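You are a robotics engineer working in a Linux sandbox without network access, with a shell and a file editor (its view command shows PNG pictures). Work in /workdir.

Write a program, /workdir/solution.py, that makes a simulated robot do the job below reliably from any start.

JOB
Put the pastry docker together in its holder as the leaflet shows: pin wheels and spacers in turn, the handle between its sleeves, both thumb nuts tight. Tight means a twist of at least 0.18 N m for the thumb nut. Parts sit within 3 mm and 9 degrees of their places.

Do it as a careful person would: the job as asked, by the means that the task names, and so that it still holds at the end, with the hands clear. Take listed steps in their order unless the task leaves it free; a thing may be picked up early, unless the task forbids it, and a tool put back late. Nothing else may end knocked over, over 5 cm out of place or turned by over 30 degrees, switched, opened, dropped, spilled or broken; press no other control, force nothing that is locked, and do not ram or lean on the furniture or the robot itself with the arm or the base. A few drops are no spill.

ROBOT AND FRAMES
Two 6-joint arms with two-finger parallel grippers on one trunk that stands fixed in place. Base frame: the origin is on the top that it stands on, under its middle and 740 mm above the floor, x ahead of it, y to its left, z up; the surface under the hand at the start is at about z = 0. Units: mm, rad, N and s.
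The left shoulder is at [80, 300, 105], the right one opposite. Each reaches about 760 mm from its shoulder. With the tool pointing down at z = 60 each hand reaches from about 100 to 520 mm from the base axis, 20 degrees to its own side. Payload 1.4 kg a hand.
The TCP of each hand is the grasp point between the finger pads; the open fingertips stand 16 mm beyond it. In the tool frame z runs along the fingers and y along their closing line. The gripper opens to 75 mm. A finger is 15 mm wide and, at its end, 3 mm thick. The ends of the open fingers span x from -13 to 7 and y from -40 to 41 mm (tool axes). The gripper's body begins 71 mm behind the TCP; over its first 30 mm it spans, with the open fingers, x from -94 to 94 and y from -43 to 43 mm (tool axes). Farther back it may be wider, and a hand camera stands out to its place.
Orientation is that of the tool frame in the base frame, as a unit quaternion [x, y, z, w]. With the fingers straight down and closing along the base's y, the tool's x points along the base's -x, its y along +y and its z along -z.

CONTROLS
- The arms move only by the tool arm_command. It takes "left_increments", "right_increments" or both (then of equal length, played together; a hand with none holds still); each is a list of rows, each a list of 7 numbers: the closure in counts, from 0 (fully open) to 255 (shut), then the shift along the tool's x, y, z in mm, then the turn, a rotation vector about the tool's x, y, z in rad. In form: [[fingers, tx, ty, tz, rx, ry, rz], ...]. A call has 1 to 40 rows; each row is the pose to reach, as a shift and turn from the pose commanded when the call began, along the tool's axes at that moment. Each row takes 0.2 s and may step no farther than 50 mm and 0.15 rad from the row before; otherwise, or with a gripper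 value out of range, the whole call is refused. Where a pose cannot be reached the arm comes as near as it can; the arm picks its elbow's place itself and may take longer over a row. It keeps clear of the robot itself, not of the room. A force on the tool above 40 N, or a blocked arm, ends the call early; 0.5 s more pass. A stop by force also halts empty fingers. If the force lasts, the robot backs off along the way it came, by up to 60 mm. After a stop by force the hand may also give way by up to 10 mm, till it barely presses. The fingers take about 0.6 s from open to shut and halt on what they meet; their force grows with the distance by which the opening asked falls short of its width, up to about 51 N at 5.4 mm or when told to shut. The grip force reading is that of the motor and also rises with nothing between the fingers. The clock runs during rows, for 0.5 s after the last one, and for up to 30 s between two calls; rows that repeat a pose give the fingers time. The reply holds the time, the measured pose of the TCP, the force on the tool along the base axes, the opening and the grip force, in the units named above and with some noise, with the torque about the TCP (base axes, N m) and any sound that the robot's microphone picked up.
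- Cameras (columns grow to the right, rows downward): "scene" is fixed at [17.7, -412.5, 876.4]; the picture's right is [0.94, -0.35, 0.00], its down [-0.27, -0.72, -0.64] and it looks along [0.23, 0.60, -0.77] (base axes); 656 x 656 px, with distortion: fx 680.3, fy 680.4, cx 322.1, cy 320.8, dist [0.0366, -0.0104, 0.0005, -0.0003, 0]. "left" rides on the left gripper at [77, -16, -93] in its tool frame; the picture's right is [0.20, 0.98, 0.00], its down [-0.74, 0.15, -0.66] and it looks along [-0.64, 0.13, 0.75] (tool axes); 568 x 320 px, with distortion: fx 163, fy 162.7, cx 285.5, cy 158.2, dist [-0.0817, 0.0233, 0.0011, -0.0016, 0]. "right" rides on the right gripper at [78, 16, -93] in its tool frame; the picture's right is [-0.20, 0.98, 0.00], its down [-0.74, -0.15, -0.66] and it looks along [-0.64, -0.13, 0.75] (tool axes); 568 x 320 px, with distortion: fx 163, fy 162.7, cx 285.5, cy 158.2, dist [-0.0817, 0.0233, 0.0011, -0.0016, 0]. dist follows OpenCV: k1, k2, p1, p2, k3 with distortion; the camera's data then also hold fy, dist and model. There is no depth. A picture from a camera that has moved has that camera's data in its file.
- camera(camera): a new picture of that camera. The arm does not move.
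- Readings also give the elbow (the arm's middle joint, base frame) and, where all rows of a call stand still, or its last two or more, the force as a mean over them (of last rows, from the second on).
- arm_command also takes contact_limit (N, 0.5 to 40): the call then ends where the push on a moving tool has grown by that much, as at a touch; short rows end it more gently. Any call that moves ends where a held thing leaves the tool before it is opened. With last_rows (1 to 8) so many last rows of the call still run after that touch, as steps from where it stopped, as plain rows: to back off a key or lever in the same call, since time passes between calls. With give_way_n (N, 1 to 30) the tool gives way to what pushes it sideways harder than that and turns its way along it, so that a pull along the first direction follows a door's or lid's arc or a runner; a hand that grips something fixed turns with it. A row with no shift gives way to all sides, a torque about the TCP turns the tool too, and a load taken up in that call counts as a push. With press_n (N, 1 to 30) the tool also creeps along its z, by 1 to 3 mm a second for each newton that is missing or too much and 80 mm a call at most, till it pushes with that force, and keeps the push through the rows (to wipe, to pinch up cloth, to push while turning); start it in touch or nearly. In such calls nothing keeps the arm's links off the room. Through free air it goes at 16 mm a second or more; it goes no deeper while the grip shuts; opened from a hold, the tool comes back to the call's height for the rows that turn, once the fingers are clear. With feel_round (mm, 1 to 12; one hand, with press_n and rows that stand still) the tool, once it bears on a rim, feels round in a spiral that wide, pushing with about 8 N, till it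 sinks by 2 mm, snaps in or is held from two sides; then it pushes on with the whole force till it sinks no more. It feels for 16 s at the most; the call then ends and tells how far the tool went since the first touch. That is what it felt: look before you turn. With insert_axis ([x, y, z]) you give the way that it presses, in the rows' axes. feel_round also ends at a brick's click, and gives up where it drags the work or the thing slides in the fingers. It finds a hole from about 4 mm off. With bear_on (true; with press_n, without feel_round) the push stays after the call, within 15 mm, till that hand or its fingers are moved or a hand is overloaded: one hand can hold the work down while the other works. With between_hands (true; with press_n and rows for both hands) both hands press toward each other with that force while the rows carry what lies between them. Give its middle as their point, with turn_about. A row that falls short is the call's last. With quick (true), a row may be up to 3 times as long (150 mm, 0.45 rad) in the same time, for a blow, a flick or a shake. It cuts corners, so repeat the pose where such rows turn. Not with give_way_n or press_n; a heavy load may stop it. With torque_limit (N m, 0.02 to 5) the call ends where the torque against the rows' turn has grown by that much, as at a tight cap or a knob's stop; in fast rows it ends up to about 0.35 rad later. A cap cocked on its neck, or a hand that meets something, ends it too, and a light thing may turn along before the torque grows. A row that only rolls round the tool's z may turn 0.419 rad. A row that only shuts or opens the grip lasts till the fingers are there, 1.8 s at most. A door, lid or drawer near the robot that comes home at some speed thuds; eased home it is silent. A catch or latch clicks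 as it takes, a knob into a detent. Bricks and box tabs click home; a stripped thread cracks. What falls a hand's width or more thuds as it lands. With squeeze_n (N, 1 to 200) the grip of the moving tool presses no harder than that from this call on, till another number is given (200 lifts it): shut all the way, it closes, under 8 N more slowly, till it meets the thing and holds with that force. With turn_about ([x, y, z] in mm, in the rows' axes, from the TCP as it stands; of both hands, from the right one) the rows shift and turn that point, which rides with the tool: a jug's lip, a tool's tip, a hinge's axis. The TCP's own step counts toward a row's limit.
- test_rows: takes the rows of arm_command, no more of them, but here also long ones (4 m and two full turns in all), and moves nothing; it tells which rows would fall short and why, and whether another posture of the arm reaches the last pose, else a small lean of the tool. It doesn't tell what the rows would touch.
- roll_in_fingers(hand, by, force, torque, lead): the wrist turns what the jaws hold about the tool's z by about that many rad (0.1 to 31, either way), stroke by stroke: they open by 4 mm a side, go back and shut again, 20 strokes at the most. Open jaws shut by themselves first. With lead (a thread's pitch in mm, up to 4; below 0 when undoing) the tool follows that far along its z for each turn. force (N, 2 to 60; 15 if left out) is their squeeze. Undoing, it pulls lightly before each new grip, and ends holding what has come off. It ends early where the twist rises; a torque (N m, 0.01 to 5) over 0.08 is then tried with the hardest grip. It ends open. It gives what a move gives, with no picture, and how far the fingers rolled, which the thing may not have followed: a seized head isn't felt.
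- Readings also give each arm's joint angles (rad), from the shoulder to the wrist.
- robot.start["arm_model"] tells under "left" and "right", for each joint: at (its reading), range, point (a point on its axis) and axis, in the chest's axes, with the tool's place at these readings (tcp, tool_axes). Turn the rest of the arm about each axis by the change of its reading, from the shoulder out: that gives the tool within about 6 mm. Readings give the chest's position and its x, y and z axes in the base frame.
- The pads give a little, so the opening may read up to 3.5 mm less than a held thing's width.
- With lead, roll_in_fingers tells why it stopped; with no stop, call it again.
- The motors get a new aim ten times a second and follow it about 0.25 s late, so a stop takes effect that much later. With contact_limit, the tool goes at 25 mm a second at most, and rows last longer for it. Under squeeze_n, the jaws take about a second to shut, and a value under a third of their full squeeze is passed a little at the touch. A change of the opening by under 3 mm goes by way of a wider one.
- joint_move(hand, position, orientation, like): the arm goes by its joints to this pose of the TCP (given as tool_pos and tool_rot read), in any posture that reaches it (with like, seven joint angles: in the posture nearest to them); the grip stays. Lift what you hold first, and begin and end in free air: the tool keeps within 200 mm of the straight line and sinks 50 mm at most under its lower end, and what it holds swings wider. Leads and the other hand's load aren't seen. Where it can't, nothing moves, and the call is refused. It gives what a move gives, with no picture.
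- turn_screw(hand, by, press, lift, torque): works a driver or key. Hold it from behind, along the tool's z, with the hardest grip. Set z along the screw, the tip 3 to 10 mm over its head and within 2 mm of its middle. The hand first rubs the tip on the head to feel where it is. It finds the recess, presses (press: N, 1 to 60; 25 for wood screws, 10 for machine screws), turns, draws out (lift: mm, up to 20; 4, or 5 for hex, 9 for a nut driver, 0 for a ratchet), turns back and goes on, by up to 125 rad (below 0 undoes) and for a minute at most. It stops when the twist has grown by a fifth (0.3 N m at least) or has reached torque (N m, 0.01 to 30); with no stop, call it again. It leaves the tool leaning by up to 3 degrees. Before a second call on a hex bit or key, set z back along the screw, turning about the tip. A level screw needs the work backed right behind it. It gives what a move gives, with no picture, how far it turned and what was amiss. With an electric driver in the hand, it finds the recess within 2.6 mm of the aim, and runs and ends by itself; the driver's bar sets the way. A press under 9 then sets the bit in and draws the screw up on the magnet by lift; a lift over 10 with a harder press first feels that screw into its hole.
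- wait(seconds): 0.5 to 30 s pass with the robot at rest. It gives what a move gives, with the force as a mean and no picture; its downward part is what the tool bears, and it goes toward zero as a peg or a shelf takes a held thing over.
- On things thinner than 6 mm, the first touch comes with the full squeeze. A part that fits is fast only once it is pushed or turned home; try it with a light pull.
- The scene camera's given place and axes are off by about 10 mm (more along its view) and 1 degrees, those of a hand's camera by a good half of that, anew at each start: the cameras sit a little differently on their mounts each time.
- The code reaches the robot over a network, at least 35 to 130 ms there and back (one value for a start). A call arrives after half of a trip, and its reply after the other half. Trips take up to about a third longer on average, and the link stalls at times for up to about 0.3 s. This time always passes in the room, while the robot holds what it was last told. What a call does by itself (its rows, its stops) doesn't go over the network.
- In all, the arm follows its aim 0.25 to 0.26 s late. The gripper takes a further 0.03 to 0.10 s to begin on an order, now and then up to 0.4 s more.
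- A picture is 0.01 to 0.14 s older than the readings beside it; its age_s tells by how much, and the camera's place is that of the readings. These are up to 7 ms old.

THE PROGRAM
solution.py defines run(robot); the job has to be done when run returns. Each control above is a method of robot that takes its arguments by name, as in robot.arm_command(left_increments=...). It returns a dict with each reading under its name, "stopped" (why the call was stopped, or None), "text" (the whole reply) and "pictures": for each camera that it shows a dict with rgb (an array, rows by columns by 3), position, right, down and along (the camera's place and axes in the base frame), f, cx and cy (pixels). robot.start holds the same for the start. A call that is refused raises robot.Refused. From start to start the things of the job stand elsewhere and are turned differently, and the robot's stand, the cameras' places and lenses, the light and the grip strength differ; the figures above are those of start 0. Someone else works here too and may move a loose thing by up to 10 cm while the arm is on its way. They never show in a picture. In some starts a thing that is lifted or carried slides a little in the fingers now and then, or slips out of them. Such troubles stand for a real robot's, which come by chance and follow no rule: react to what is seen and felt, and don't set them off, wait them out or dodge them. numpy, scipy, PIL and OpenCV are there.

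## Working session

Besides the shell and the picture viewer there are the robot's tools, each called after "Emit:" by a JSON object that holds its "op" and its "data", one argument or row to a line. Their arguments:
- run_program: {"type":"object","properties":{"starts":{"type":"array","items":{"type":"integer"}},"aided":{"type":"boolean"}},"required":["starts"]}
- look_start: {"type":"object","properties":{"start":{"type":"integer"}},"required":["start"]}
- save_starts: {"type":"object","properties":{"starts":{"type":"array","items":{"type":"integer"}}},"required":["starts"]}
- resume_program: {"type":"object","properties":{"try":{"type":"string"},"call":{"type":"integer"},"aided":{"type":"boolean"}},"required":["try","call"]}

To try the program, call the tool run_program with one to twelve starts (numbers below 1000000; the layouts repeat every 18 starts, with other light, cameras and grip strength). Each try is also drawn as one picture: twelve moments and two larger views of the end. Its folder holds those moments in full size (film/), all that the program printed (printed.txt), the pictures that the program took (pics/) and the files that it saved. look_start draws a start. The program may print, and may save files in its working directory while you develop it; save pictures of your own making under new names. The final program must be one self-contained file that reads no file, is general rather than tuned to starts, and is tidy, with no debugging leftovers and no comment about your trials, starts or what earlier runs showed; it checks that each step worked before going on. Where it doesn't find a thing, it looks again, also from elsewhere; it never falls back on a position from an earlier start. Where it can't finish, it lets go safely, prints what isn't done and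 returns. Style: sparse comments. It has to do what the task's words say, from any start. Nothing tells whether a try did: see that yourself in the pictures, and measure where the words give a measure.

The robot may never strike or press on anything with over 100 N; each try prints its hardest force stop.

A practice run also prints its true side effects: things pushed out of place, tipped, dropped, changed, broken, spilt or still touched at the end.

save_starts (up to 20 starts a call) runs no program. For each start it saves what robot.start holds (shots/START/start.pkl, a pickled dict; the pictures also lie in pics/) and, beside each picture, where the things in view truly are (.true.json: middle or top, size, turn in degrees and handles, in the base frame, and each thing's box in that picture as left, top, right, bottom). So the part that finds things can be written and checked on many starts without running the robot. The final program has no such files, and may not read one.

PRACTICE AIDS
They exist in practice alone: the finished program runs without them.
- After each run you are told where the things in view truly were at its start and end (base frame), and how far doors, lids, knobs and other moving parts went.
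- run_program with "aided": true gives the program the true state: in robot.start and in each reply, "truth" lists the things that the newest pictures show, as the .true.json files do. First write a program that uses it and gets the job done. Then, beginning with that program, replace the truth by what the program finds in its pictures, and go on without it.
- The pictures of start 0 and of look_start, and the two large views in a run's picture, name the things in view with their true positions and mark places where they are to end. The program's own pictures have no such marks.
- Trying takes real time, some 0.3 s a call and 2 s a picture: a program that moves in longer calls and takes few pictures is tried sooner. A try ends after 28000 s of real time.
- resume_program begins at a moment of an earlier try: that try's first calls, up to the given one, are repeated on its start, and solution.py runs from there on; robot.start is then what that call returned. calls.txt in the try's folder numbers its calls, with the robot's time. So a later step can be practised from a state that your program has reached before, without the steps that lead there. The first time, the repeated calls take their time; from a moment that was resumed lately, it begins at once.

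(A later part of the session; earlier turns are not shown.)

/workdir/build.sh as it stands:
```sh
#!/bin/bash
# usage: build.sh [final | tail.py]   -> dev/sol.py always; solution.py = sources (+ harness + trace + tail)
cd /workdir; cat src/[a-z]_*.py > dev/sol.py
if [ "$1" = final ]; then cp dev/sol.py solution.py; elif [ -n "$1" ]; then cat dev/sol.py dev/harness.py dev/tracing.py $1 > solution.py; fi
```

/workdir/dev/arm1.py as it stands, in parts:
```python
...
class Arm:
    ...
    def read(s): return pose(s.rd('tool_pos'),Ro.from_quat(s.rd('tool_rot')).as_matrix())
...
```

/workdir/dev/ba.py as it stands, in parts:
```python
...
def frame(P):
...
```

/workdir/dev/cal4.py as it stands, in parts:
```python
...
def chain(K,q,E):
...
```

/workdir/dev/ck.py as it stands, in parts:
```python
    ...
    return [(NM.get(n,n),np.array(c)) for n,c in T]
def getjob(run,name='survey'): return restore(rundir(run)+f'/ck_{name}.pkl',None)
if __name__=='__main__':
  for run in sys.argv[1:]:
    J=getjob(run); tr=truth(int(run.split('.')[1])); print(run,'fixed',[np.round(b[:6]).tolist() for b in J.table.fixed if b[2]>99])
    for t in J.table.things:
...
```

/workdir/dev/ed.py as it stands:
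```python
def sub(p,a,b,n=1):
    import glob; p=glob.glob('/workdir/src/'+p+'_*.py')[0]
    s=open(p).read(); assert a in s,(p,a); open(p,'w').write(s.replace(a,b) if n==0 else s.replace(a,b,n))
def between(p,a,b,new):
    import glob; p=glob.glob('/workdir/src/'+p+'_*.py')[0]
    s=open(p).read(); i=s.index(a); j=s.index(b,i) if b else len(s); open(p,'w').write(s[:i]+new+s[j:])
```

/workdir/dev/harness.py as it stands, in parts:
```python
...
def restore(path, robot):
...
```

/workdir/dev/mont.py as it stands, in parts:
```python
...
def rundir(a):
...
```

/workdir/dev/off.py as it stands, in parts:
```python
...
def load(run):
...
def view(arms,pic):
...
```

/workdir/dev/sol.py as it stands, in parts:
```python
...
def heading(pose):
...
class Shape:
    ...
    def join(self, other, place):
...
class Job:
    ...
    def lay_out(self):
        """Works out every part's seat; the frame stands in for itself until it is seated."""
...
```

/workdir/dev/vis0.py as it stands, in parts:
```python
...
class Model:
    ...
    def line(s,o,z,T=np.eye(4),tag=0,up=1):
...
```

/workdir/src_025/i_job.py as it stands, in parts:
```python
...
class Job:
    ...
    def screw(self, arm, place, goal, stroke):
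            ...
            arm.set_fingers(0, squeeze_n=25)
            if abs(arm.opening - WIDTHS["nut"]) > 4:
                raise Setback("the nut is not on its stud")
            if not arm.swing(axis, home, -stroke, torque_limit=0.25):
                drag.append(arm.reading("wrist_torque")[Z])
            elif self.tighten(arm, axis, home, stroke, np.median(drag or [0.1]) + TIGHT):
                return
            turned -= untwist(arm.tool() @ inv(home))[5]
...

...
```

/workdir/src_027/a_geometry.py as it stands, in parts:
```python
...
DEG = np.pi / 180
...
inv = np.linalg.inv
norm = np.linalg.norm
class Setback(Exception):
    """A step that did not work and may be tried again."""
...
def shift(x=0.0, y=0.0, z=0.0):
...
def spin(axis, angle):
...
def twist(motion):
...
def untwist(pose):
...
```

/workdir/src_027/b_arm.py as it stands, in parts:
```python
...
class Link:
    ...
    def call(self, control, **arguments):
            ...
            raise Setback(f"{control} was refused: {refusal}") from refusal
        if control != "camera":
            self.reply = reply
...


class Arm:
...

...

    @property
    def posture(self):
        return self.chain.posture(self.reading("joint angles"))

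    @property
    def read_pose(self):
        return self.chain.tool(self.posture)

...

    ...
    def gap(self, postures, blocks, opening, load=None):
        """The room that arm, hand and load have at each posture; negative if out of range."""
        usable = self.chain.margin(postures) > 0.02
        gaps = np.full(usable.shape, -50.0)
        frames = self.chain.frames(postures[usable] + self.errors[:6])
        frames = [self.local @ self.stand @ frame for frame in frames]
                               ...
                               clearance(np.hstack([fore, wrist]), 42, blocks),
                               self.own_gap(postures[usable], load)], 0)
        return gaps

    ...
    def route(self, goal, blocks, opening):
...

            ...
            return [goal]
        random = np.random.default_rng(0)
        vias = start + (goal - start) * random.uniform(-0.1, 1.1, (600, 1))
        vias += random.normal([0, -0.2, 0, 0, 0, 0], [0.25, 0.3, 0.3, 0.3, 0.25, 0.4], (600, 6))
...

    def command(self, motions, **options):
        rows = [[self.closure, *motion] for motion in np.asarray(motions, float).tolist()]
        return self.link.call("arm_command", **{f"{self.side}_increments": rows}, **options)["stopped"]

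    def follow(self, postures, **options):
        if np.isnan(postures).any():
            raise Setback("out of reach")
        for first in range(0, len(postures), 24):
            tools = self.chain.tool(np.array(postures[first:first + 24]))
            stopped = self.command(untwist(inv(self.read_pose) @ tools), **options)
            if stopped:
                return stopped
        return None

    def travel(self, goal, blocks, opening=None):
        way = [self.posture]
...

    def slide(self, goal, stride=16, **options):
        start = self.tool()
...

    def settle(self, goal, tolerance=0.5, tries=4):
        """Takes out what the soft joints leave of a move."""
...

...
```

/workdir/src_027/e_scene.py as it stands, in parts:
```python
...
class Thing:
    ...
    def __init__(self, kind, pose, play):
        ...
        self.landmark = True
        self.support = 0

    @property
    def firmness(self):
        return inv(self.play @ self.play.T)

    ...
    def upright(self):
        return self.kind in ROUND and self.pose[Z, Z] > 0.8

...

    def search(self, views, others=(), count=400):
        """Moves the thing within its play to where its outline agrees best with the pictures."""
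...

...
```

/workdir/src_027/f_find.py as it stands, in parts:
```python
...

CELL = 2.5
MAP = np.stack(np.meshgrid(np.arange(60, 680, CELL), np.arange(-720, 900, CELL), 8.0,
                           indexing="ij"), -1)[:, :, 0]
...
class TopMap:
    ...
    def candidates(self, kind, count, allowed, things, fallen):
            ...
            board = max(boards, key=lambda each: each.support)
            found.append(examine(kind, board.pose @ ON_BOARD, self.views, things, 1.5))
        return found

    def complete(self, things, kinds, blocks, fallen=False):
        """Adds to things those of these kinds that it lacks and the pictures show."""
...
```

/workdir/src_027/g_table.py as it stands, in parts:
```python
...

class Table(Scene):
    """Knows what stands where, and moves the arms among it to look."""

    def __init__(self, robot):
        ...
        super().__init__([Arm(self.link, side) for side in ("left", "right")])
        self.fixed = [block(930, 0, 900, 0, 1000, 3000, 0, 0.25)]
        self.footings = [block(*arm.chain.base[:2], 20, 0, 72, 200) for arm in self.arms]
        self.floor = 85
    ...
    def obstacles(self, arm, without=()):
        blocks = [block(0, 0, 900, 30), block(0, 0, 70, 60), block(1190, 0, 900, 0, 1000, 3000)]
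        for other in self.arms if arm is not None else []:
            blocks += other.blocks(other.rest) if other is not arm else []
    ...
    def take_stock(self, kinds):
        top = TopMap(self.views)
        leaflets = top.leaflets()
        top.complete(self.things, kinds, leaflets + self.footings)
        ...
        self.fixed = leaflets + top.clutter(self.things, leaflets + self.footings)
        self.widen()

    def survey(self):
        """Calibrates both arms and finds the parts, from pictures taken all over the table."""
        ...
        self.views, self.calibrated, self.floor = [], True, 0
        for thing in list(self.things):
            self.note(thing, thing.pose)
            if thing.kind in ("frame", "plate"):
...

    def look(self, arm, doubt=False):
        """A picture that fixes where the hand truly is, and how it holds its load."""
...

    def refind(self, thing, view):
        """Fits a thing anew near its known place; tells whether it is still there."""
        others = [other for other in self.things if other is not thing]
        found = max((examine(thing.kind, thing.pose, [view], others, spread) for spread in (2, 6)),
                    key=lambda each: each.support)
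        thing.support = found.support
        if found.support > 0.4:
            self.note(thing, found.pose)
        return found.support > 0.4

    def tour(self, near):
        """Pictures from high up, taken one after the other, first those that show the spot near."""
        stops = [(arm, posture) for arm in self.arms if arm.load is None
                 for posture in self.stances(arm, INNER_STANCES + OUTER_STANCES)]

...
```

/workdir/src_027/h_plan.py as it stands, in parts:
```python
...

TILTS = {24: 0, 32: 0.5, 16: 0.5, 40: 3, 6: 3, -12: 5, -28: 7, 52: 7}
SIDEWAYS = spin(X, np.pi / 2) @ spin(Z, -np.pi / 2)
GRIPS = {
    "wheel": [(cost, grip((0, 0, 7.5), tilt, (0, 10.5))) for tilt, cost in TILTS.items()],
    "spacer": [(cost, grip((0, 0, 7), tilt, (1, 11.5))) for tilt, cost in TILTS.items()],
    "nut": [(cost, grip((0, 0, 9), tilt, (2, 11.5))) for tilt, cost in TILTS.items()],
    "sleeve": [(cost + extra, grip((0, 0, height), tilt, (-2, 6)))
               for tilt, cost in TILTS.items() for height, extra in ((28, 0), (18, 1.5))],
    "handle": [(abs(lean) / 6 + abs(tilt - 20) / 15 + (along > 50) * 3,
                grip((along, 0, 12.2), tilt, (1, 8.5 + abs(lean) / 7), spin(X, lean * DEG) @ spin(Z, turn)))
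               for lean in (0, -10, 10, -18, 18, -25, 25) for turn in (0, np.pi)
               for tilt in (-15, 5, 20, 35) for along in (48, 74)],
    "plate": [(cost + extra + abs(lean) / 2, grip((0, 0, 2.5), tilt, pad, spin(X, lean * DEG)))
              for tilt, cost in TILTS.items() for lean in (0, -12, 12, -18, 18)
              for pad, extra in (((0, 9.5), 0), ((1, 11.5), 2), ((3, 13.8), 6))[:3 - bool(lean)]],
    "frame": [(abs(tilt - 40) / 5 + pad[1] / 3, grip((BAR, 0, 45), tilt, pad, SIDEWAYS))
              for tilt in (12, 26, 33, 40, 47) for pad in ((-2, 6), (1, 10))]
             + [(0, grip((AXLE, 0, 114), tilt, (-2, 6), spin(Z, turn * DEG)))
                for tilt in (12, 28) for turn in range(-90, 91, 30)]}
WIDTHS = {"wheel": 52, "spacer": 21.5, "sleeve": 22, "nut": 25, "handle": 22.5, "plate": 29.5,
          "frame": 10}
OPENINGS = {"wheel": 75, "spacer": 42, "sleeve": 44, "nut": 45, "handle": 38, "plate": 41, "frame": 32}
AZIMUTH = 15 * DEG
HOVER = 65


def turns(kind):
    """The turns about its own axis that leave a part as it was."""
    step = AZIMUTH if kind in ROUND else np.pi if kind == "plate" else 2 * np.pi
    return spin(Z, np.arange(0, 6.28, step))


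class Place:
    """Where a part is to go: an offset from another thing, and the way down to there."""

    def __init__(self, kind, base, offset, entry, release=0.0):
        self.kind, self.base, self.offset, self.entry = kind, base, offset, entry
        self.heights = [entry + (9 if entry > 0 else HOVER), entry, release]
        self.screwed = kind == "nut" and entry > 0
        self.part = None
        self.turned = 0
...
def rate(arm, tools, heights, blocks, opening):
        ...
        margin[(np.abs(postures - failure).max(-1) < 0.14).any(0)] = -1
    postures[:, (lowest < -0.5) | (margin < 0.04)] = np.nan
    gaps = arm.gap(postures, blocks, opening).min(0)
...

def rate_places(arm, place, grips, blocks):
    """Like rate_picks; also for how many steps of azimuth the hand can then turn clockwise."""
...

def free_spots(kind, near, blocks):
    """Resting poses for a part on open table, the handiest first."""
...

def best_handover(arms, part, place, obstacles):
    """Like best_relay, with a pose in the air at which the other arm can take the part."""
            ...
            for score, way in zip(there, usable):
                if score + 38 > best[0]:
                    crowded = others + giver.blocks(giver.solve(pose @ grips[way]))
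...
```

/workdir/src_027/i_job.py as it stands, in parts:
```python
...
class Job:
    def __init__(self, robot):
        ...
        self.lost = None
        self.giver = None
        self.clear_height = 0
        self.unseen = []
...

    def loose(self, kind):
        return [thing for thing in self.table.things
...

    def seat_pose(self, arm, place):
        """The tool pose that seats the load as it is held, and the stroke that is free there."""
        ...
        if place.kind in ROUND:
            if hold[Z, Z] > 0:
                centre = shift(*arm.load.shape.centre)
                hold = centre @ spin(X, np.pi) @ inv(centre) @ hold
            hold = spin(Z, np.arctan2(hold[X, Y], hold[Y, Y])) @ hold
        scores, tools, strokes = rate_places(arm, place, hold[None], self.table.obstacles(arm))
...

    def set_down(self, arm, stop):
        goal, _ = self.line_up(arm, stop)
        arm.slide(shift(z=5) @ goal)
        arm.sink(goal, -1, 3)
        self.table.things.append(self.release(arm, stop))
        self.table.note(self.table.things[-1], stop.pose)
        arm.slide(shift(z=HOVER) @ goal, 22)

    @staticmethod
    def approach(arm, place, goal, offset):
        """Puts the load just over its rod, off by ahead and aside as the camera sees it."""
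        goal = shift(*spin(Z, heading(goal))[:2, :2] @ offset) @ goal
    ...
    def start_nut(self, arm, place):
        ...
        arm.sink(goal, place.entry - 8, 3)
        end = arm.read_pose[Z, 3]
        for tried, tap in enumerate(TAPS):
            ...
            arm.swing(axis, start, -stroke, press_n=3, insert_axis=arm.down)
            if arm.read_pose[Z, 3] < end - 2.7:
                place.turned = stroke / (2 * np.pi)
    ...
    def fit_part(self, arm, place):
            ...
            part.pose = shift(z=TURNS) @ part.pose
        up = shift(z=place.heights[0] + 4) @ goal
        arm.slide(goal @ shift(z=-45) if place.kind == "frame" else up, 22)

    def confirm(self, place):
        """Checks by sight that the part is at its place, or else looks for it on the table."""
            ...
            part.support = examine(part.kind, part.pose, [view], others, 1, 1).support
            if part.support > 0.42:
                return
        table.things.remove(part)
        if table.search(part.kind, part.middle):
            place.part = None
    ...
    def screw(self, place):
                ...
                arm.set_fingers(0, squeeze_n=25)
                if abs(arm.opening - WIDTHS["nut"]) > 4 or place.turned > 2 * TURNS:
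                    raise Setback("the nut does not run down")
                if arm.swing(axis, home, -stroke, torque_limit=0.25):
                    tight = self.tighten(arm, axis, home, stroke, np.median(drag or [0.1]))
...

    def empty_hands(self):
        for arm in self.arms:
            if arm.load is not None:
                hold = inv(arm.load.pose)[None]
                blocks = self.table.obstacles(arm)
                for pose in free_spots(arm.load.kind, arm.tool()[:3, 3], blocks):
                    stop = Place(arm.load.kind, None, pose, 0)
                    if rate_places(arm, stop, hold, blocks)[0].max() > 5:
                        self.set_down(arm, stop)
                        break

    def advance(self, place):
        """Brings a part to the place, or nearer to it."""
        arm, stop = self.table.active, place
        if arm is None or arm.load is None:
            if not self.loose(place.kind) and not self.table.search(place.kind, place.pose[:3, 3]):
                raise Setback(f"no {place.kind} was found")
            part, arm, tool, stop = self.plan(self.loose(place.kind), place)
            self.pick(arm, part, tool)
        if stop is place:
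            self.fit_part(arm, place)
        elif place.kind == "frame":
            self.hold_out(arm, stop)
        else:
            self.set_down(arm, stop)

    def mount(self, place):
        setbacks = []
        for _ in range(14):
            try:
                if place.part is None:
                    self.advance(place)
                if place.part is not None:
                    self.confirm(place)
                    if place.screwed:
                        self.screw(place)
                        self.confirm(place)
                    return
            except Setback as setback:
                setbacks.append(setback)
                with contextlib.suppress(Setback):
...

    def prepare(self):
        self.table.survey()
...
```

```bash
cd /workdir/dev; cat > /tmp/p1.py <<'E'
from ed import *
# ---- arm
sub('b','''        if control != "camera":''','''        if control not in ("camera", "test_rows"):''')
sub('b','''                               self.own_gap(postures[usable], load)], 0)''','''                               9 + 0.4 * self.own_gap(postures[usable], load)], 0)''')
between('b','''        random = np.random.default_rng(0)
        vias''','''    def command(''','''        random, heads, tails = np.random.default_rng(0), [], []
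        for shares, back, spread in ((random.uniform(-0.1, 1.1, (600, 1)), -0.2, 1),
                                     (random.choice([0.05, 0.95], (600, 1)), -0.5, 1.2)):
            vias = random.normal(size=(600, 6)) * [0.25, 0.3, 0.3, 0.3, 0.25, 0.4] * spread
            vias += start + (goal - start) * shares + [0, back, 0, 0, 0, 0]
            vias = vias[self.gap(vias, blocks, opening, load) > 20]
            for via in sorted(vias, key=lambda via: norm(via - start) + norm(via - goal))[:120]:
                head, tail = free(start, via), free(via, goal)
                if head and tail:
                    return [via, goal]
                heads += [via] * int(head)
                tails += [via] * int(tail)
            for head, tail in itertools.product(heads[-15:], tails[-15:]):
                if free(head, tail):
                    return [head, tail, goal]
        raise Setback("no free way")

    def rows(self, motions):
        rows = [[self.closure, *motion] for motion in np.asarray(motions, float).tolist()]
        return {f"{self.side}_increments": rows}

''')
between('b','''    def command(''','''    def travel(''','''    def command(self, motions, **options):
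        return self.link.call("arm_command", **self.rows(motions), **options)["stopped"]

    def motions(self, postures):
        if np.isnan(postures).any():
            raise Setback("out of reach")
        return untwist(inv(self.read_pose) @ self.chain.tool(np.array(postures)))

    def follow(self, postures, **options):
        for first in range(0, len(postures), 24):
            if stopped := self.command(self.motions(postures[first:first + 24]), **options):
                return stopped
        return None

''')
between('b','''    def slide(''','''    def settle(''','''    def line(self, goal, stride=16):
        """Postures along the tool's straight way to the goal."""
        start = self.tool()
        motion = untwist(inv(start) @ goal)
        count = int(max(norm(motion[:3]) / stride, norm(motion[3:]) / 0.1)) + 1
        shares = np.minimum(np.arange(1, count + 2) / count, 1)
        return self.solve(start @ twist(np.outer(shares, motion)))

    def reaches(self, goal):
        rows = self.rows(self.motions(self.line(goal)))
        return "fall short" not in self.link.call("test_rows", **rows)["text"]

    def slide(self, goal, stride=16, **options):
        if stopped := self.follow(self.line(goal, stride), **options):
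            raise Setback(f"the hand was held up: {stopped}")

''')
sub('b','''    @property
    def opening(self):''','''    @property
    def height(self):
        """The tool's height by the joints alone, which new pictures do not shift."""
        return (inv(self.local) @ self.tool())[Z, 3]

    @property
    def opening(self):''')
sub('b','''        """The room that arm, hand and load have at each posture; negative if out of range."""''','''        """The room that arm, hand and load have at each posture; negative if out of range.

        Room to the arm's own body counts less, since the robot keeps clear of that by itself.
        """''')
# ---- scene / find
sub('e','''        self.support = 0

    @property
    def firmness''','''        self.support = 0
        self.doubted = False

    @property
    def firmness''')
sub('e','self.kind in ROUND and self.pose[Z, Z] > 0.8','self.kind in ROUND and abs(self.pose[Z, Z]) > 0.8')
sub('f','''            found.append(examine(kind, board.pose @ ON_BOARD, self.views, things, 1.5))
''','''            frame = examine(kind, board.pose @ ON_BOARD, self.views, things, 1.5)
            frame.support = max(frame.support, (frame.support + board.support) / 2)
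            found.append(frame)
''')
between('f','''    def complete(''',None,'''    def find(self, kind, things, blocks, fallen=False):
        """Things of this kind that the pictures show beside the known ones, the clearest first."""
        missing = COUNTS[kind] - sum(thing.kind == kind for thing in things)
        allowed = self.well_seen & (clearance(MAP[:, :, None], 0, blocks) > 5)
        allowed &= ~covered([thing for thing in things if thing.kind in COUNTS], 1)
        found, taken = self.candidates(kind, missing, allowed, things, fallen), []
        for thing in sorted(found, key=lambda thing: -thing.support):
            alone = all(norm(thing.middle - other.middle) > 22 for other in taken)
            if alone and len(taken) < missing and thing.support > SEEN:
                thing.hold_at(thing.pose, flat_play(thing.pose, 10, 0.1))
                taken.append(thing)
        return taken
''')
sub('f','''CELL = 2.5
''','''SEEN, CLEARLY_SEEN = 0.42, 0.55
CELL = 2.5
''')
# ---- table
sub('g','''        self.fixed = [block(930, 0, 900, 0, 1000, 3000, 0, 0.25)]
''','''        self.leaflets, self.clutter = [block(930, 0, 900, 0, 1000, 3000, 0, 0.25)], []
''')
between('g','''        for other in self.arms if arm''','''    def go(''','''        for other in self.arms:
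            if arm not in (None, other):
                blocks += other.blocks(other.rest if other.load is None else other.posture)
        blocks += [block(0, side + np.sign(side) * 500, 900, 0, 3000, 1000) for side in self.sides]
        things = [each for thing in self.things if thing not in without for each in thing.blocks]
        return blocks + self.footings + self.leaflets + self.clutter + things

''')
between('g','''        leaflets = top.leaflets()''','''        self.widen()

    def survey''','''        self.leaflets = top.leaflets()
        for kind in kinds:
            self.things += top.find(kind, self.things, self.leaflets + self.footings)
        self.register(self.views, (2.5, 2, 1.5, 1))
        self.clutter = top.clutter(self.things, self.leaflets + self.footings)
''')
between('g','''        for thing in list(self.things):
            self.note''','''    def look(''','''        found, self.things = self.things, []
        for thing in found:
            self.add(thing)

    def add(self, thing):
        """Takes a newly found thing into account, and the stand that it may lie on."""
        self.note(thing, thing.pose)
        self.things.append(thing)
        self.clutter = [each for each in self.clutter if clearance(thing.corners, 0, [each]) > 0]
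        if thing.kind in STANDS:
            kind, seat = STANDS[thing.kind]
            pose = thing.pose @ inv(seat)
            if norm(pose[Z, 2:] - [1, 0]) < 4 and all(other.kind != kind for other in self.things):
                self.things.append(Thing(kind, pose, flat_play(pose, 1.5, 0.02)))
        self.widen()

    @staticmethod
    def note(thing, pose):
        thing.hold_at(pose, flat_play(pose, 0.6, 0.01))
        thing.doubted = False

''')
between('g','''    def refind(''','''    def tour(''','''    def refind(self, thing, view):
        """Fits a thing anew near its known place; tells whether it can be taken to be there."""
        others = [other for other in self.things if other is not thing]
        if len(view.outline(thing, others)) < 30:
            doubted, thing.doubted = thing.doubted, True
            return not doubted
        found = max((examine(thing.kind, thing.pose, [view], others, spread) for spread in (2, 6)),
                    key=lambda each: each.support)
        thing.support = found.support
        if there := found.support > (0.3 if thing.kind == "frame" else 0.37):
            self.note(thing, found.pose)
        return there

''')
between('g','''    def search(''',None,'''    def search(self, kind, near, views=(), least=SEEN):
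        """Looks for a thing that is gone from its place; tells whether it was found."""
        views, tour, best = list(views), self.tour(near), Thing(kind, None, None)
        tall = [thing for thing in self.things if thing.middle[Z] > 30]
        while best.support < CLEARLY_SEEN:
            fresh = list(itertools.islice(tour, 2 if len(views) < 4 else 4))
            if not fresh:
                break
            views += fresh
            found = TopMap(views[-12:], tall).find(kind, self.things, self.leaflets + self.footings, True)
            best = max([best, *found], key=lambda thing: thing.support)
        if best.support > least:
            self.add(best)
        return best.support > least
''')
sub('g','''

class Table(Scene):''','''STANDS = {"frame": ("board", ON_BOARD), "plate": ("rack", shift(z=13))}


class Table(Scene):''')
E
python3 /tmp/p1.py; python3 - <<'E'
from ck import *
print(ON_BOARD, RESTS['frame'][0], (RESTS['frame'][0]@inv(ON_BOARD)), RESTS['frame'][1]@inv(ON_BOARD))
E
```

```text
[[ 0. -0. -1. 72.]
 [ 1.  0.  0. -0.]
 [ 0. -1.  0. 24.]
 [ 0.  0.  0.  1.]] [[  1.    0.    0.    0. ]
 [  0.   -0.1   1.  -64. ]
 [  0.   -1.   -0.1  15. ]
 [  0.    0.    0.    1. ]] [[  0.    1.    0.   -0. ]
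 [ -1.    0.    0.1   5.7]
 [  0.1  -0.    1.  -14.9]
 [  0.    0.    0.    1. ]] [[-0.  -1.   0.  -0. ]
 [-1.   0.  -0.1  9.8]
 [ 0.1 -0.  -1.  32.9]
 [ 0.   0.   0.   1. ]]Traceback (most recent call last):
  File "/tmp/p1.py", line 1, in <module>
    from ed import *
ModuleNotFoundError: No module named 'ed'
```

```bash
cd /workdir/dev; export PYTHONPATH=/workdir/dev; sed -i 's/if clearance(thing.corners, 0, \[each\]) > 0\]/if norm(each[:2] - thing.middle[:2]) > thing.shape.radius]/' /tmp/p1.py; python3 /tmp/p1.py; cat > /tmp/p2.py <<'E'
from ed import *
between('h','TILTS = {','WIDTHS = {','''TILTS = {24: 0, 32: 0.5, 16: 0.5, 40: 3, 6: 3, -12: 5, -28: 7, 52: 7}
FLAT_TILTS = {58: 9, 66: 10, 76: 11, 88: 13, 102: 15, 116: 15, -58: 12, -72: 13, -88: 15, -102: 16, -116: 16}
SIDEWAYS = spin(X, np.pi / 2) @ spin(Z, -np.pi / 2)
GRIPS = {
    "wheel": [(cost, grip((0, 0, 7.5), tilt, (0, 10.5))) for tilt, cost in TILTS.items()],
    "spacer": [(cost, grip((0, 0, 7), tilt, (1, 11.5))) for tilt, cost in (TILTS | FLAT_TILTS).items()],
    "nut": [(cost, grip((0, 0, 9), tilt, (2, 11.5))) for tilt, cost in TILTS.items()]
           + [(cost, grip((0, 0, 7), tilt, (2, 11))) for tilt, cost in FLAT_TILTS.items()],
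    "sleeve": [(cost + extra, grip((0, 0, height), tilt, (-2, 6)))
               for tilt, cost in TILTS.items() for height, extra in ((28, 0), (18, 1.5))]
              + [(cost, grip((0, 0, 28), tilt, (1, 10.5))) for tilt, cost in FLAT_TILTS.items()],
    "handle": [(abs(lean) / 6 + abs(tilt - 20) / 15 + (along > 50) * 3,
                grip((along, 0, 12.2), tilt, (1, 8.5 + (45 - abs(45 - abs(lean))) / 7),
                     spin(X, lean * DEG) @ spin(Z, turn)))
               for lean in (0, -10, 10, -18, 18, -25, 25, -65, 65, -77, 77, 90) for turn in (0, np.pi)
               for tilt in (-15, 5, 20, 35) for along in (48, 74)],
    "plate": [(cost + extra + abs(lean) / 2, grip((0, 0, 2.5), tilt, pad, spin(X, lean * DEG)))
              for tilt, cost in TILTS.items() for lean in (0, -12, 12, -18, 18)
              for pad, extra in (((0, 9.5), 0), ((1, 11.5), 2), ((3, 13.8), 6))[:3 - bool(lean)]],
    "frame": [(abs(tilt - 40) / 5 + pad[1] / 3, grip((BAR, 0, 45), tilt, pad, spin(Z, turn) @ SIDEWAYS))
              for tilt in (12, 26, 33, 40, 47) for pad in ((-2, 6), (1, 10)) for turn in (0, np.pi)]
             + [(0, grip((AXLE, 0, 114), tilt, (-2, 6), spin(Z, turn * DEG)))
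                for tilt in (12, 28) for turn in range(-90, 91, 30)]}
''')
between('h','HOVER = 65','class Place','''HOVER = 65
POOR, DETOUR = 8, 8


def flip(kind):
    middle = shift(z=SHAPES[kind].centre[Z])
    return middle @ spin(X, np.pi) @ inv(middle)


def turns(kind):
    """The turns that leave a part as it was."""
    step = AZIMUTH if kind in ROUND else np.pi if kind == "plate" else 2 * np.pi
    ways = spin(Z, np.arange(0, 6.28, step))
    return ways if kind in ("nut", "frame") else np.concatenate([ways, flip(kind) @ ways])


''')
sub('h','HOVER), entry, release]','HOVER), max(entry, release), release]')
between('h','''    postures[:, (lowest''','def rate_places','''    postures[:, (lowest < -0.5) | (margin < 0.02)] = np.nan
    gap = arm.gap(postures, blocks, opening).min(0)
    strain = np.abs(postures[0, ..., 4:]).sum(-1) + 3 * np.maximum(-0.7 - postures[-1, ..., 2], 0)
    risk = 3 * np.maximum(5 - gap, 0) + 200 * np.maximum(0.08 - margin, 0)
    return np.where(gap > 0, np.minimum(gap, 14) + 20 * np.minimum(margin, 0.25) - 2 * strain - risk, -np.inf)


def rate_picks(arm, kind, pose, grips, blocks):
    tools = pose @ turns(kind) @ grips[:, None]
    return rate(arm, tools, [HOVER, 30, 0], blocks, OPENINGS[kind]), tools


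''')
between('h','def free_spots','def best_handover','''def free_spots(kind, near, blocks, lying):
    """Resting poses for a part on open table, the handiest first."""
    spots = grid(range(170, 440, 45), range(-405, 590, 45)).T
    spots = spots[np.argsort(norm((spots - [280, near[Y]]) * [1.5, 1], axis=1))]
    rest = RESTS[kind][-1 if lying or kind == "plate" else 0]
    yaws = [0] if kind in ROUND and not lying else np.arange(0, 6.28 / (1 + (kind == "plate")), np.pi / 4)
    for spot, yaw in itertools.product(spots, yaws):
        pose = shift(*spot) @ spin(Z, yaw) @ rest
        if clearance(Thing(kind, pose, None).balls[:, :3], 0, blocks) > 35:
            yield pose


def best_relay(arms, part, place, obstacles):
    """A free spot on the way to the place, with the arm and pick pose that get the part there."""
    grips = np.array([tool for _, tool in GRIPS[part.kind]])
    present = functools.partial(obstacles, ahead=False)
    able = [arm for arm in arms if rate_picks(arm, part.kind, part.pose, grips, present(arm))[0].max() > -np.inf]
    near = (part.middle + place.pose[:3, 3]) / 2
    spots = free_spots(part.kind, near, present(None) + obstacles(None), part.pose[Z, Z] < 0.8)
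    best = -np.inf, None, None, None
    for tried, pose in enumerate(itertools.islice(spots, 80 * bool(able))):
        stop = Place(part.kind, None, pose, 0)
        onward = best_transfer(arms, part.kind, pose, place, obstacles)[0]
        if onward - DETOUR > best[0]:
            there, arm, tool = best_transfer(able, part.kind, part.pose, stop, present)
            best = max(best, (min(there, onward) - DETOUR, arm, tool, stop), key=lambda option: option[0])
        if best[0] > 18 - tried / 2:
            break
    return best


''')
between('h','''                if score + 38 >''',None,'''                if score - DETOUR > best[0] + 1:
                    crowded = others + giver.blocks(giver.solve(pose @ grips[way]))
                    onward = best_transfer([taker], part.kind, pose, place, lambda _: crowded)[0]
                    if min(score, onward) - DETOUR > best[0] + 1:
                        best = min(score, onward) - DETOUR, giver, tools[way, 0], Place(part.kind, None, pose, 0)
    return best
''')
# ---- job
sub('i','''        self.giver = None
        self.clear''','''        self.giver = self.stranded = None
        self.clear''')
between('i','    def loose(','    def seat_pose','''    def loose(self, *kinds):
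        return [thing for thing in self.table.things
                if thing.kind in kinds and thing.landmark and thing is not self.frame]

    def last_step(self, part):
        return max(step for step, place in enumerate(self.places) if place.kind == part.kind)

    def plan(self, parts, place, later=()):
        """The next move toward the place: part, arm, pick pose and where the part goes."""
        def obstacles(part, arm, ahead=True):
            gone = [thing for thing in self.table.things if ahead and thing.kind in gone_by_then]
            extra = [each for thing in later if ahead for each in thing.blocks]
            return self.table.obstacles(arm, [part] + gone) + extra

        gone_by_then = {thing.kind for thing in later} - {place.kind, "sleeve"}
        arms = [arm for arm in self.arms if arm.load is None]
        options = []
        for part in parts:
            score, arm, tool = best_transfer(arms, part.kind, part.pose, place, functools.partial(obstacles, part))
            options.append((score + 2 * (arm is self.table.active), part, arm, tool, place))
        detours = [best_handover] * (place.kind == "frame") + [best_relay] if len(arms) == 2 else []
        for detour, part in itertools.product(detours, parts):
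            if max(option[0] for option in options) < POOR:
                score, arm, tool, stop = detour(arms, part, place, functools.partial(obstacles, part))
                options.append((score, part, arm, tool, stop))
        best = max(options, key=lambda option: option[0])
        return best[1:] if best[0] > -np.inf else None

    def make_room(self):
        """Moves the parts that would be out of reach once the docker has grown."""
        for part in self.loose(*set(WIDTHS) - {"frame"}):
            last = self.last_step(part)
            later = [Thing(place.kind, place.pose, None) for place in self.places[:last]]
            try:
                self.empty_hands()
                _, arm, tool, stop = self.plan([part], self.places[last], later) or [None] * 4
                if stop is not None and stop.base is None:
                    self.pick(arm, part, tool)
                    self.set_down(arm, stop)
            except Setback:
                with contextlib.suppress(Setback):
                    self.recover()

    def unblock(self, part):
        """Moves a neighbour of a part that cannot be taken, or else has the part looked for anew."""
        if any(arm.failures for arm in self.arms) or self.giver is not None:
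            for arm in self.arms:
                arm.failures = []
            return
        for thing in self.loose(*WIDTHS):
            if thing is not part and clearance(thing.corners, 0, part.blocks) < 50:
                _, arm, tool, stop = best_relay(self.arms, thing, self.places[self.last_step(thing)],
                                                lambda arm, ahead=True: self.table.obstacles(arm, [thing]))
                if arm is not None:
                    self.pick(arm, thing, tool)
                    self.set_down(arm, stop)
                    return
        self.table.things.remove(part)

    def pick(self, arm, part, tool):
        table, opening = self.table, OPENINGS[part.kind]
        table.go(arm, arm.solve(shift(z=HOVER) @ tool), opening)
        before, view, self.clear_height = part.pose, table.look(arm), tool[Z, 3] + HOVER
        if not table.refind(part, view) and self.giver is None:
            table.things.remove(part)
            self.lost = part.kind, part.middle, [view]
            raise Setback(f"the {part.kind} is gone from its place")
        tool = (shift(*(part.pose - before)[:3, 3]) if part.upright else part.pose @ inv(before)) @ tool
        score = rate(arm, tool[None], [30, 1.5], table.obstacles(arm, [part]), opening)[0]
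        if score == -np.inf or not arm.reaches(tool):
            arm.failures.append(arm.solve(tool))
            raise Setback(f"there is no room at the {part.kind}")
        above = shift(z=16 if part.kind == "frame" else part.corners[:, Z].max() + 18 - tool[Z, 3]) @ tool
        try:
            arm.slide(above)
            arm.settle(above, 1.2, 2)
            arm.slide(tool, contact_limit=24)
            arm.settle(tool, 0.7, 3)
            arm.set_fingers(0, squeeze_n=200)
            if not -4.5 < arm.opening - WIDTHS[part.kind] < 4.5:
                raise Setback(f"the {part.kind} was missed")
        except Setback:
            arm.set_fingers(opening)
            raise
        arm.load = copy.copy(part)
        arm.load.pose = inv(arm.tool()) @ part.pose
        table.things.remove(part)
        if self.giver is None:
            arm.slide(shift(z=HOVER) @ tool, 22)
        else:
            self.hand_over(arm, part)

    def hold_out(self, arm, stop):
        """Keeps the load in the air for the other hand to take."""
        self.table.go(arm, arm.solve(stop.pose @ inv(arm.load.pose)))
        self.table.look(arm)
        self.check_hold(arm)
        self.table.things.append(copy.copy(arm.load))
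        self.table.note(self.table.things[-1], arm.tool() @ arm.load.pose)
        self.giver, self.table.active = arm, None

    def hand_over(self, taker, part):
        giver, self.giver, giver.load = self.giver, None, None
        giver.set_fingers(OPENINGS[part.kind])
        self.table.things.append(part)
        self.table.active = giver
        try:
            giver.slide(giver.tool() @ shift(z=-45))
            self.table.park(giver)
        except Setback:
            giver.rest, self.stranded = giver.posture, giver
        self.table.things.remove(part)
        self.table.active = taker

''')
sub('i','''            if hold[Z, Z] > 0:
                centre = shift(*arm.load.shape.centre)
                hold = centre @ spin(X, np.pi) @ inv(centre) @ hold
''','')
between('i','    def set_down','    @staticmethod\n    def approach','''    def set_down(self, arm, stop):
        goal, drop = self.line_up(arm, stop)[0], stop.heights[-1]
        if arm.sink(goal, drop - 1, 3) > drop + 8:
            self.table.clutter += Thing(stop.kind, stop.pose, None).blocks
            raise Setback("something is in the way")
        part = self.release(arm, stop)
        self.table.note(part, shift(*(arm.tool() - goal)[:2, 3]) @ stop.pose)
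        self.table.things.append(part)
        arm.slide(shift(z=HOVER) @ goal, 22)

''')
sub('i','end = arm.read_pose[Z, 3]','end = arm.height')
sub('i','if arm.read_pose[Z, 3] < end - 2.7:','if arm.height < end - 2.7:')
between('i','''        up = shift(z=place.heights[0] + 4) @ goal
''','    def confirm','''        if place.kind == "frame" or abs(goal[Z, Y]) > 0.5:
            arm.slide(arm.tool() @ shift(z=-45), 22)
        else:
            arm.slide(shift(z=place.heights[0] + 4) @ goal, 22)

''')
sub('i','if part.support > 0.42:','if part.support > SEEN:')
sub('i','if table.search(part.kind, part.middle):','if table.search(part.kind, part.middle, least=0.5):')
sub('i','''                if abs(arm.opening - WIDTHS["nut"]) > 4 or place.turned > 2 * TURNS:
                    raise Setback("the nut does not run down")
''','''                if abs(arm.opening - WIDTHS["nut"]) > 4:
                    raise Setback("the nut was missed")
                if place.turned > TURNS + 3:
                    self.take_back(place)
                    raise Setback("the nut turns without taking")
''')
sub('i','''    @staticmethod
    def tighten''','''    def take_back(self, place):
        """A nut that never gets tight is upside down on its stud, and so still a loose part."""
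        nut, place.part, place.turned = place.part, None, 0
        self.table.note(nut, place.pose @ flip("nut"))
        nut.landmark = True

    @staticmethod
    def tighten''')
between('i','    def empty_hands','    def prepare','''    def empty_hands(self):
        """Lays down whatever is held, from a little height only if there is no other way."""
        if self.giver is not None:
            self.table.things.remove(*self.loose("frame"))
            self.giver = None
        for arm in [arm for arm in self.arms if arm.load is not None]:
            kind, hold, blocks = arm.load.kind, inv(arm.load.pose)[None], self.table.obstacles(arm)
            stops = (Place(kind, None, pose, 0, drop) for drop in (0, 5, 20) for lying in (False, True)
                     for pose in free_spots(kind, arm.tool()[:3, 3], blocks, lying))
            stop = next((stop for stop in stops if rate_places(arm, stop, hold, blocks)[0].max() > 4), None)
            if stop is None:
                raise Setback(f"there is nowhere to put the {kind} down")
            self.set_down(arm, stop)

    def fetch(self, place):
        """Picks up a part for the place; gives the arm and where it is to bring the part."""
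        if self.stranded is not None:
            stranded, self.stranded = self.stranded, None
            self.table.park(stranded)
        if not self.loose(place.kind) and not self.table.search(place.kind, place.pose[:3, 3]):
            raise Setback(f"no {place.kind} was found")
        parts = self.loose(place.kind)
        parts = [part for part in parts if apart(part.pose, place.pose) < 10] or parts
        move = self.plan(parts, place)
        if move is None:
            self.unblock(parts[0])
            raise Setback(f"no way was found to take the {place.kind}")
        part, arm, tool, stop = move
        self.pick(arm, part, tool)
        return arm, stop

    def advance(self, place):
        """Brings a part to the place, or nearer to it."""
        arm, stop = self.table.active, place
        if arm is not None and arm.load is not None and arm.load.kind != place.kind:
            self.empty_hands()
        if arm is None or arm.load is None:
            arm, stop = self.fetch(place)
        if stop is place:
            self.fit_part(arm, place)
        elif stop.pose[Z, 3] > 40:
            self.hold_out(arm, stop)
        else:
            self.set_down(arm, stop)

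    def mount(self, place):
        setbacks = []
        for _ in range(14):
            try:
                if place.part is None:
                    self.advance(place)
                if place.part is not None:
                    self.confirm(place)
                    if place.screwed:
                        self.screw(place)
                        self.confirm(place)
                    return
            except Setback as setback:
                setbacks.append(setback)
                with contextlib.suppress(Setback):
                    self.recover()
                    if len(setbacks) % 2 == 0:
                        self.empty_hands()
        raise setbacks[-1] if setbacks else Setback(f"the {place.kind} did not get to its place")

''')
E
python3 /tmp/p2.py; python3 - <<'E'
import re
s=open('/workdir/dev/ck.py').read()
s=s.replace("def getjob(run,name='survey'): return restore(rundir(run)+f'/ck_{name}.pkl',None)","""def getjob(run,name='0'):
    J=restore(rundir(run)+f'/ck_{name}.pkl',None); T=J.table
    if hasattr(T,'fixed'): T.leaflets=[b for b in T.fixed if b[2]>99]; T.clutter=[b for b in T.fixed if b[2]<=99]
    for t in T.things: t.__dict__.setdefault('doubted',False)
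    J.__dict__.setdefault('stranded',None)
    return J""").replace('J.table.fixed','J.table.leaflets')
open('/workdir/dev/ck.py','w').write(s)
E
cd ..; ./build.sh; ls runs/*/ck_survey.pkl runs/*/ck_0.pkl | tr '\n' ' '
```

```text
runs/024_start1/ck_survey.pkl runs/024_start10/ck_survey.pkl runs/024_start11/ck_survey.pkl runs/024_start12/ck_survey.pkl runs/024_start13/ck_survey.pkl runs/024_start17/ck_survey.pkl runs/024_start5/ck_survey.pkl runs/024_start8/ck_survey.pkl runs/024_start9/ck_survey.pkl runs/025_start1/ck_0.pkl runs/025_start12/ck_0.pkl runs/027_start18/ck_0.pkl runs/027_start19/ck_0.pkl runs/027_start20/ck_0.pkl runs/027_start21/ck_0.pkl runs/027_start22/ck_0.pkl runs/027_start23/ck_0.pkl runs/027_start24/ck_0.pkl runs/027_start25/ck_0.pkl runs/027_start26/ck_0.pkl runs/027_start27/ck_0.pkl runs/027_start28/ck_0.pkl runs/027_start35/ck_0.pkl runs/029_start26/ck_0.pkl runs/029_start28/ck_0.pkl 
```

```bash
cd /workdir/dev; cat > t36.py <<'E'
from ck import *
import sol
def desc(arm,tool):
    q=arm.solve(tool); return '%s t%.0f q%s'%(arm.side[0],np.degrees(np.arccos(-tool[2,2])),np.degrees(q).round().astype(int))
def fixjob(run):
    J=getjob(run,'survey' if run.startswith('24') else '0'); T=J.table
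    for a in T.arms: a.failures=[]
    if not hasattr(T,'footings'): T.footings=[block(*arm.chain.base[:2], 20, 0, 72, 200) for arm in T.arms]
    J.lay_out(); return J
def bring(J,parts,place,out):
    """plans till the part is at its place; returns list of moves or None"""
    T=J.table; moves=[]; rests=[a.rest for a in T.arms]
    for k in range(4):
        mv=J.plan(parts,place)
        if mv is None: moves=None; break
        part,arm,tool,stop=mv; parts=[part]
        T.active=arm; hold=inv(part.pose)@tool; B=T.obstacles(arm,[part])
        if part.kind in ROUND: hold=spin(Z,np.arctan2(hold[X,Y],hold[Y,Y]))@hold
        sc,tools,strokes=rate_places(arm,stop,hold[None],B); b=sc[0].argmax(); pk=rate(arm,tool[None],[HOVER,30,0],B,OPENINGS[part.kind])[0]
        moves.append((pk,sc[0,b]))
        out.append('  %-6s %s %s %.0f | %s %.0f st%d %s'%(place.kind,part.middle[:2].round(),desc(arm,tool),pk,desc(arm,tools[0,b]),sc[0,b],strokes[0,b],'' if stop is place else 'RELAY %s %.0f'%(stop.pose[:3,3],np.degrees(heading(stop.pose)))))
        part.pose=stop.pose
        if stop is not place and stop.pose[2,3]>40: arm.rest=arm.solve(tools[0,b])
        if stop is place: part.landmark=False; break
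    else: moves=None
    for a,r in zip(T.arms,rests): a.rest=r
    return moves
def room(J,out):
    for part in J.loose(*set(WIDTHS)-{'frame'}):
        last=J.last_step(part); later=[Thing(p.kind,p.pose,None) for p in J.places[:last]]
        mv=J.plan([part],J.places[last],later)
        if mv is None: out.append('  room FAIL %s %s'%(part.kind,part.middle))
        elif mv[3].base is None: out.append('  room: %s %s -> %s %s'%(part.kind,part.middle,mv[3].pose[:2,3],desc(mv[1],mv[2]))); part.pose=mv[3].pose
if __name__=='__main__':
  V='-v' in sys.argv
  for run in [a for a in sys.argv[1:] if a!='-v']:
    J=fixjob(run); T=J.table; t=time.time(); out=[]; room(J,out); t1=time.time()-t; sc=[]
    for place in J.places:
        o=[]; m=bring(J,J.loose(place.kind),place,o)
        if m is None: o.append('  FAIL '+place.kind)
        if V or m is None or len(m)>1 or min(m[0])<6: out+=o
        if m: sc.append('%.0f/%.0f'%m[-1])
    print(run,'holder',J.places[0].pose[:2,3],'%.0fs %.0fs'%(t1,time.time()-t),' '.join(sc)); print('\n'.join(out))
E
(python3 t36.py 27.18 27.19 27.20 27.21 27.23 27.24 27.25 27.26 24.1 24.5 > /tmp/a.txt 2>&1 &
python3 t36.py 27.27 27.28 27.35 24.8 24.9 24.10 24.11 24.12 24.13 24.17 > /tmp/b.txt 2>&1; wait); grep -v '^$' /tmp/a.txt /tmp/b.txt -h | cut -c1-190
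```

```text
27.18 holder [285.  172.3] 5s 13s 14/13 19/19 19/17 19/19 19/17 19/19 18/17 17/19 13/17 17/17 19/18 13/13 16/19 12/11 18/19 16/21
27.19 holder [247.9 309.7] 12s 35s 15/15 19/18 19/18 19/18 18/18 19/18 18/18 18/18 17/18 13/18 19/18 15/18 14/18 -1/8 17/13 15/13
  frame  [335. -23.] r t26 q[ 46  19  13 -45  26  57] 10 | r t64 q[ 86   3  49 -63 -60  99] 13 st0 RELAY [260. -30.  55.] -90
  frame  [260. -30.] l t28 q[-58   5   0 -25  16  26] 15 | l t28 q[ 23 -28  33 -18 -19 -51] 15 st0 
  plate  [343. 385.] l t19 q[ 25  -5  45 -54   5  77] -1 | l t19 q[ 17 -34  32 -12   3  72] 8 st0 
27.20 holder [271.  170.3] 4s 12s 19/17 19/19 19/17 19/19 19/17 19/19 19/17 17/19 18/17 9/18 18/19 14/15 8/13 12/12 16/20 2/20
  frame  [ 344. -154.] r t26 q[ 26   4  31 -49  24  63] 16 | r t64 q[ 85   2  49 -65 -63 101] 13 st0 RELAY [260. -30.  55.] -90
  frame  [260. -30.] l t28 q[-56   4   1 -35   0   2] 19 | l t28 q[-19 -21  29 -32 -16 -32] 17 st0 
  nut    [330.  60.] l t16 q[-43  19  15 -50  10  37] 2 | l t16 q[-38  -4   5 -14  14  57] 20 st7 
27.21 holder [278.   66.6] 3s 12s 14/14 19/19 18/18 19/19 19/18 18/19 14/18 17/19 9/12 19/19 19/19 17/16 19/19 14/14 19/20 17/22
27.23 holder [274.5 372. ] 4s 12s 18/16 19/19 19/17 19/19 19/17 19/19 19/17 19/19 18/17 19/19 19/19 18/15 17/19 9/0 11/20 8/19
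  frame  [410.  78.] r t33 q[ 45  40 -17 -46  25  44] 16 | r t57 q[ 84  14  30 -53 -56 100] 14 st0 RELAY [260.  40.  55.] -90
  frame  [260.  40.] l t28 q[-53  -8  12 -33  11  19] 18 | l t28 q[ 33 -16  25 -24 -24 -61] 16 st0 
  plate  [393. 378.] l t16 q[ 13  18  16 -37 -15 -83] 9 | l t16 q[ 16 -11  15 -11  17  73] 0 st0 
27.24 holder [280.4  73. ] 13s 23s 15/13 19/19 19/18 19/19 19/18 19/19 18/18 18/19 16/18 17/18 19/19 19/17 19/19 13/15 17/20 17/22
  room: spacer [116.2 363.2   6. ] -> [215. 270.] l t12 q[ 17 -20  59 -29   6 -32]
27.25 holder [278.   74.9] 4s 10s 13/12 19/19 18/17 19/19 19/17 19/19 19/17 19/19 10/17 18/19 18/19 15/15 18/19 14/15 18/20 1/16
  nut    [337. -56.] l t16 q[-53  39 -15 -38   9  37] 1 | l t16 q[-50  12 -12 -12  11  49] 16 st6 
27.26 holder [280.8 -24.8] 3s 11s 14/1 19/19 19/18 19/19 19/18 19/19 19/18 18/19 18/17 14/13 19/19 17/14 18/19 7/14 16/21 15/22
  frame  [ 429. -313.] r t40 q[-12  18  19 -36  39  90] 14 | r t50 q[ 75   2  49 -66 -48 116] 1 st0 
24.1 holder [249.4 312.9] 16s 33s 15/15 19/18 19/19 19/18 19/19 19/18 18/19 18/18 11/13 14/18 19/18 12/18 13/16 -1/8 17/13 15/13
  room: sleeve [272.8 155.5  24. ] -> [305. 135.] r t24 q[ 66  40 -19 -46   1  -7]
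  room: nut [306.6 289.7   7. ] -> [350. 270.] l t24 q[ -1 -13  52 -58   1  -5]
  frame  [337. -19.] r t26 q[ 46  19  13 -45  26  58] 9 | r t64 q[ 86   2  49 -63 -60  99] 13 st0 RELAY [260. -30.  55.] -90
  frame  [260. -30.] l t28 q[-59   6  -1 -25  16  26] 15 | l t28 q[ 23 -27  33 -18 -20 -51] 15 st0 
  plate  [344. 389.] l t19 q[ 25  -5  45 -54   5  77] -1 | l t19 q[ 17 -33  31 -13   3  72] 8 st0 
24.5 holder [273.2 375.4] 11s 20s 18/16 19/19 19/17 19/19 18/17 19/19 15/17 19/19 19/17 19/19 19/19 18/15 17/19 9/-1 17/19 9/19
  room: nut [252.3 284.8   7. ] -> [350. 225.] l t24 q[-14 -20  55 -47  22  61]
  frame  [410.  82.] r t33 q[ 45  41 -18 -46  25  45] 16 | r t57 q[ 84  14  30 -53 -56  99] 14 st0 RELAY [260.  40.  55.] -90
  frame  [260.  40.] l t28 q[-53  -8  11 -32  11  20] 18 | l t28 q[ 33 -16  25 -24 -24 -61] 16 st0 
  plate  [392. 382.] l t16 q[ 13  18  15 -37 -15 -83] 9 | l t16 q[ 16 -11  15 -10  16  73] -1 st0 
27.27 holder [289.4 -18.4] 4s 16s 19/18 19/19 19/18 19/19 19/18 18/19 19/18 19/19 19/18 19/19 19/19 11/12 14/18 15/15 16/22 4/21
  frame  [ 403. -314.] r t26 q[ -7  14  21 -29  25  98] 14 | r t64 q[ 83   3  50 -61 -64 108] 12 st0 RELAY [260. -30.  55.] -90
  frame  [260. -30.] l t28 q[-56   4   1 -33  -6  -1] 19 | l t28 q[-51   5   8 -40  -8  -4] 18 st0 
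  nut    [ 353. -146.] l t40 q[-49  52 -33 -36 -41 -60] 4 | l t40 q[-67  20 -17 -21  32  65] 21 st7 
27.28 holder [ 277.6 -124.1] 3s 15s 14/18 19/18 19/18 19/19 19/18 19/19 19/18 19/19 18/17 19/19 19/19 16/13 14/19 13/12 17/20 11/21
  frame  [ 459. -436.] r t26 q[-22  32  -6 -21  24 106] 6 | r t64 q[ 84  17  32 -58 -64 105] 11 st0 RELAY [260.  40.  55.] -90
  frame  [260.  40.] l t28 q[-44  -4   7 -26 -21 -42] 14 | l t28 q[-59  26 -20 -33 -15 -26] 18 st0 
27.35 holder [283.5 271.9] 15s 33s 16/17 19/19 19/19 19/19 19/19 19/19 19/19 17/19 18/19 10/19 19/18 17/18 19/19 7/6 17/17 17/18
  frame  [447. -54.] r t26 q[ 34  31  -5 -45  20  54] 16 | r t64 q[ 86   2  49 -64 -64 104] 13 st0 RELAY [260. -30.  55.] -90
  frame  [260. -30.] l t28 q[-58   6  -2 -28  11  29] 16 | l t28 q[  7 -24  31 -28 -18 -31] 17 st0 
  plate  [420. 271.] l t20 q[ -6  12  25 -54  -8 -51] 7 | l t20 q[ -6 -20  22 -14 -17 -82] 6 st0 
24.8 holder [280.  -24.1] 6s 16s 19/19 19/19 18/19 18/19 19/19 19/19 19/19 19/19 14/13 19/19 17/17 18/19 7/14 15/22 10/19
  room: nut [ 262.4 -123.6    7. ] -> [ 350. -135.] r t24 q[ 39  -8  47 -61   2   9]
  FAIL frame
Traceback (most recent call last):
  File "/workdir/dev/t36.py", line 39, in <module>
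    o=[]; m=bring(J,J.loose(place.kind),place,o)
            ~~~~~^^^^^^^^^^^^^^^^^^^^^^^^^^^^^^^
  File "/workdir/dev/t36.py", line 14, in bring
    mv=J.plan(parts,place)
  File "/workdir/dev/sol.py", line 1601, in plan
    best = max(options, key=lambda option: option[0])
ValueError: max() iterable argument is empty
```

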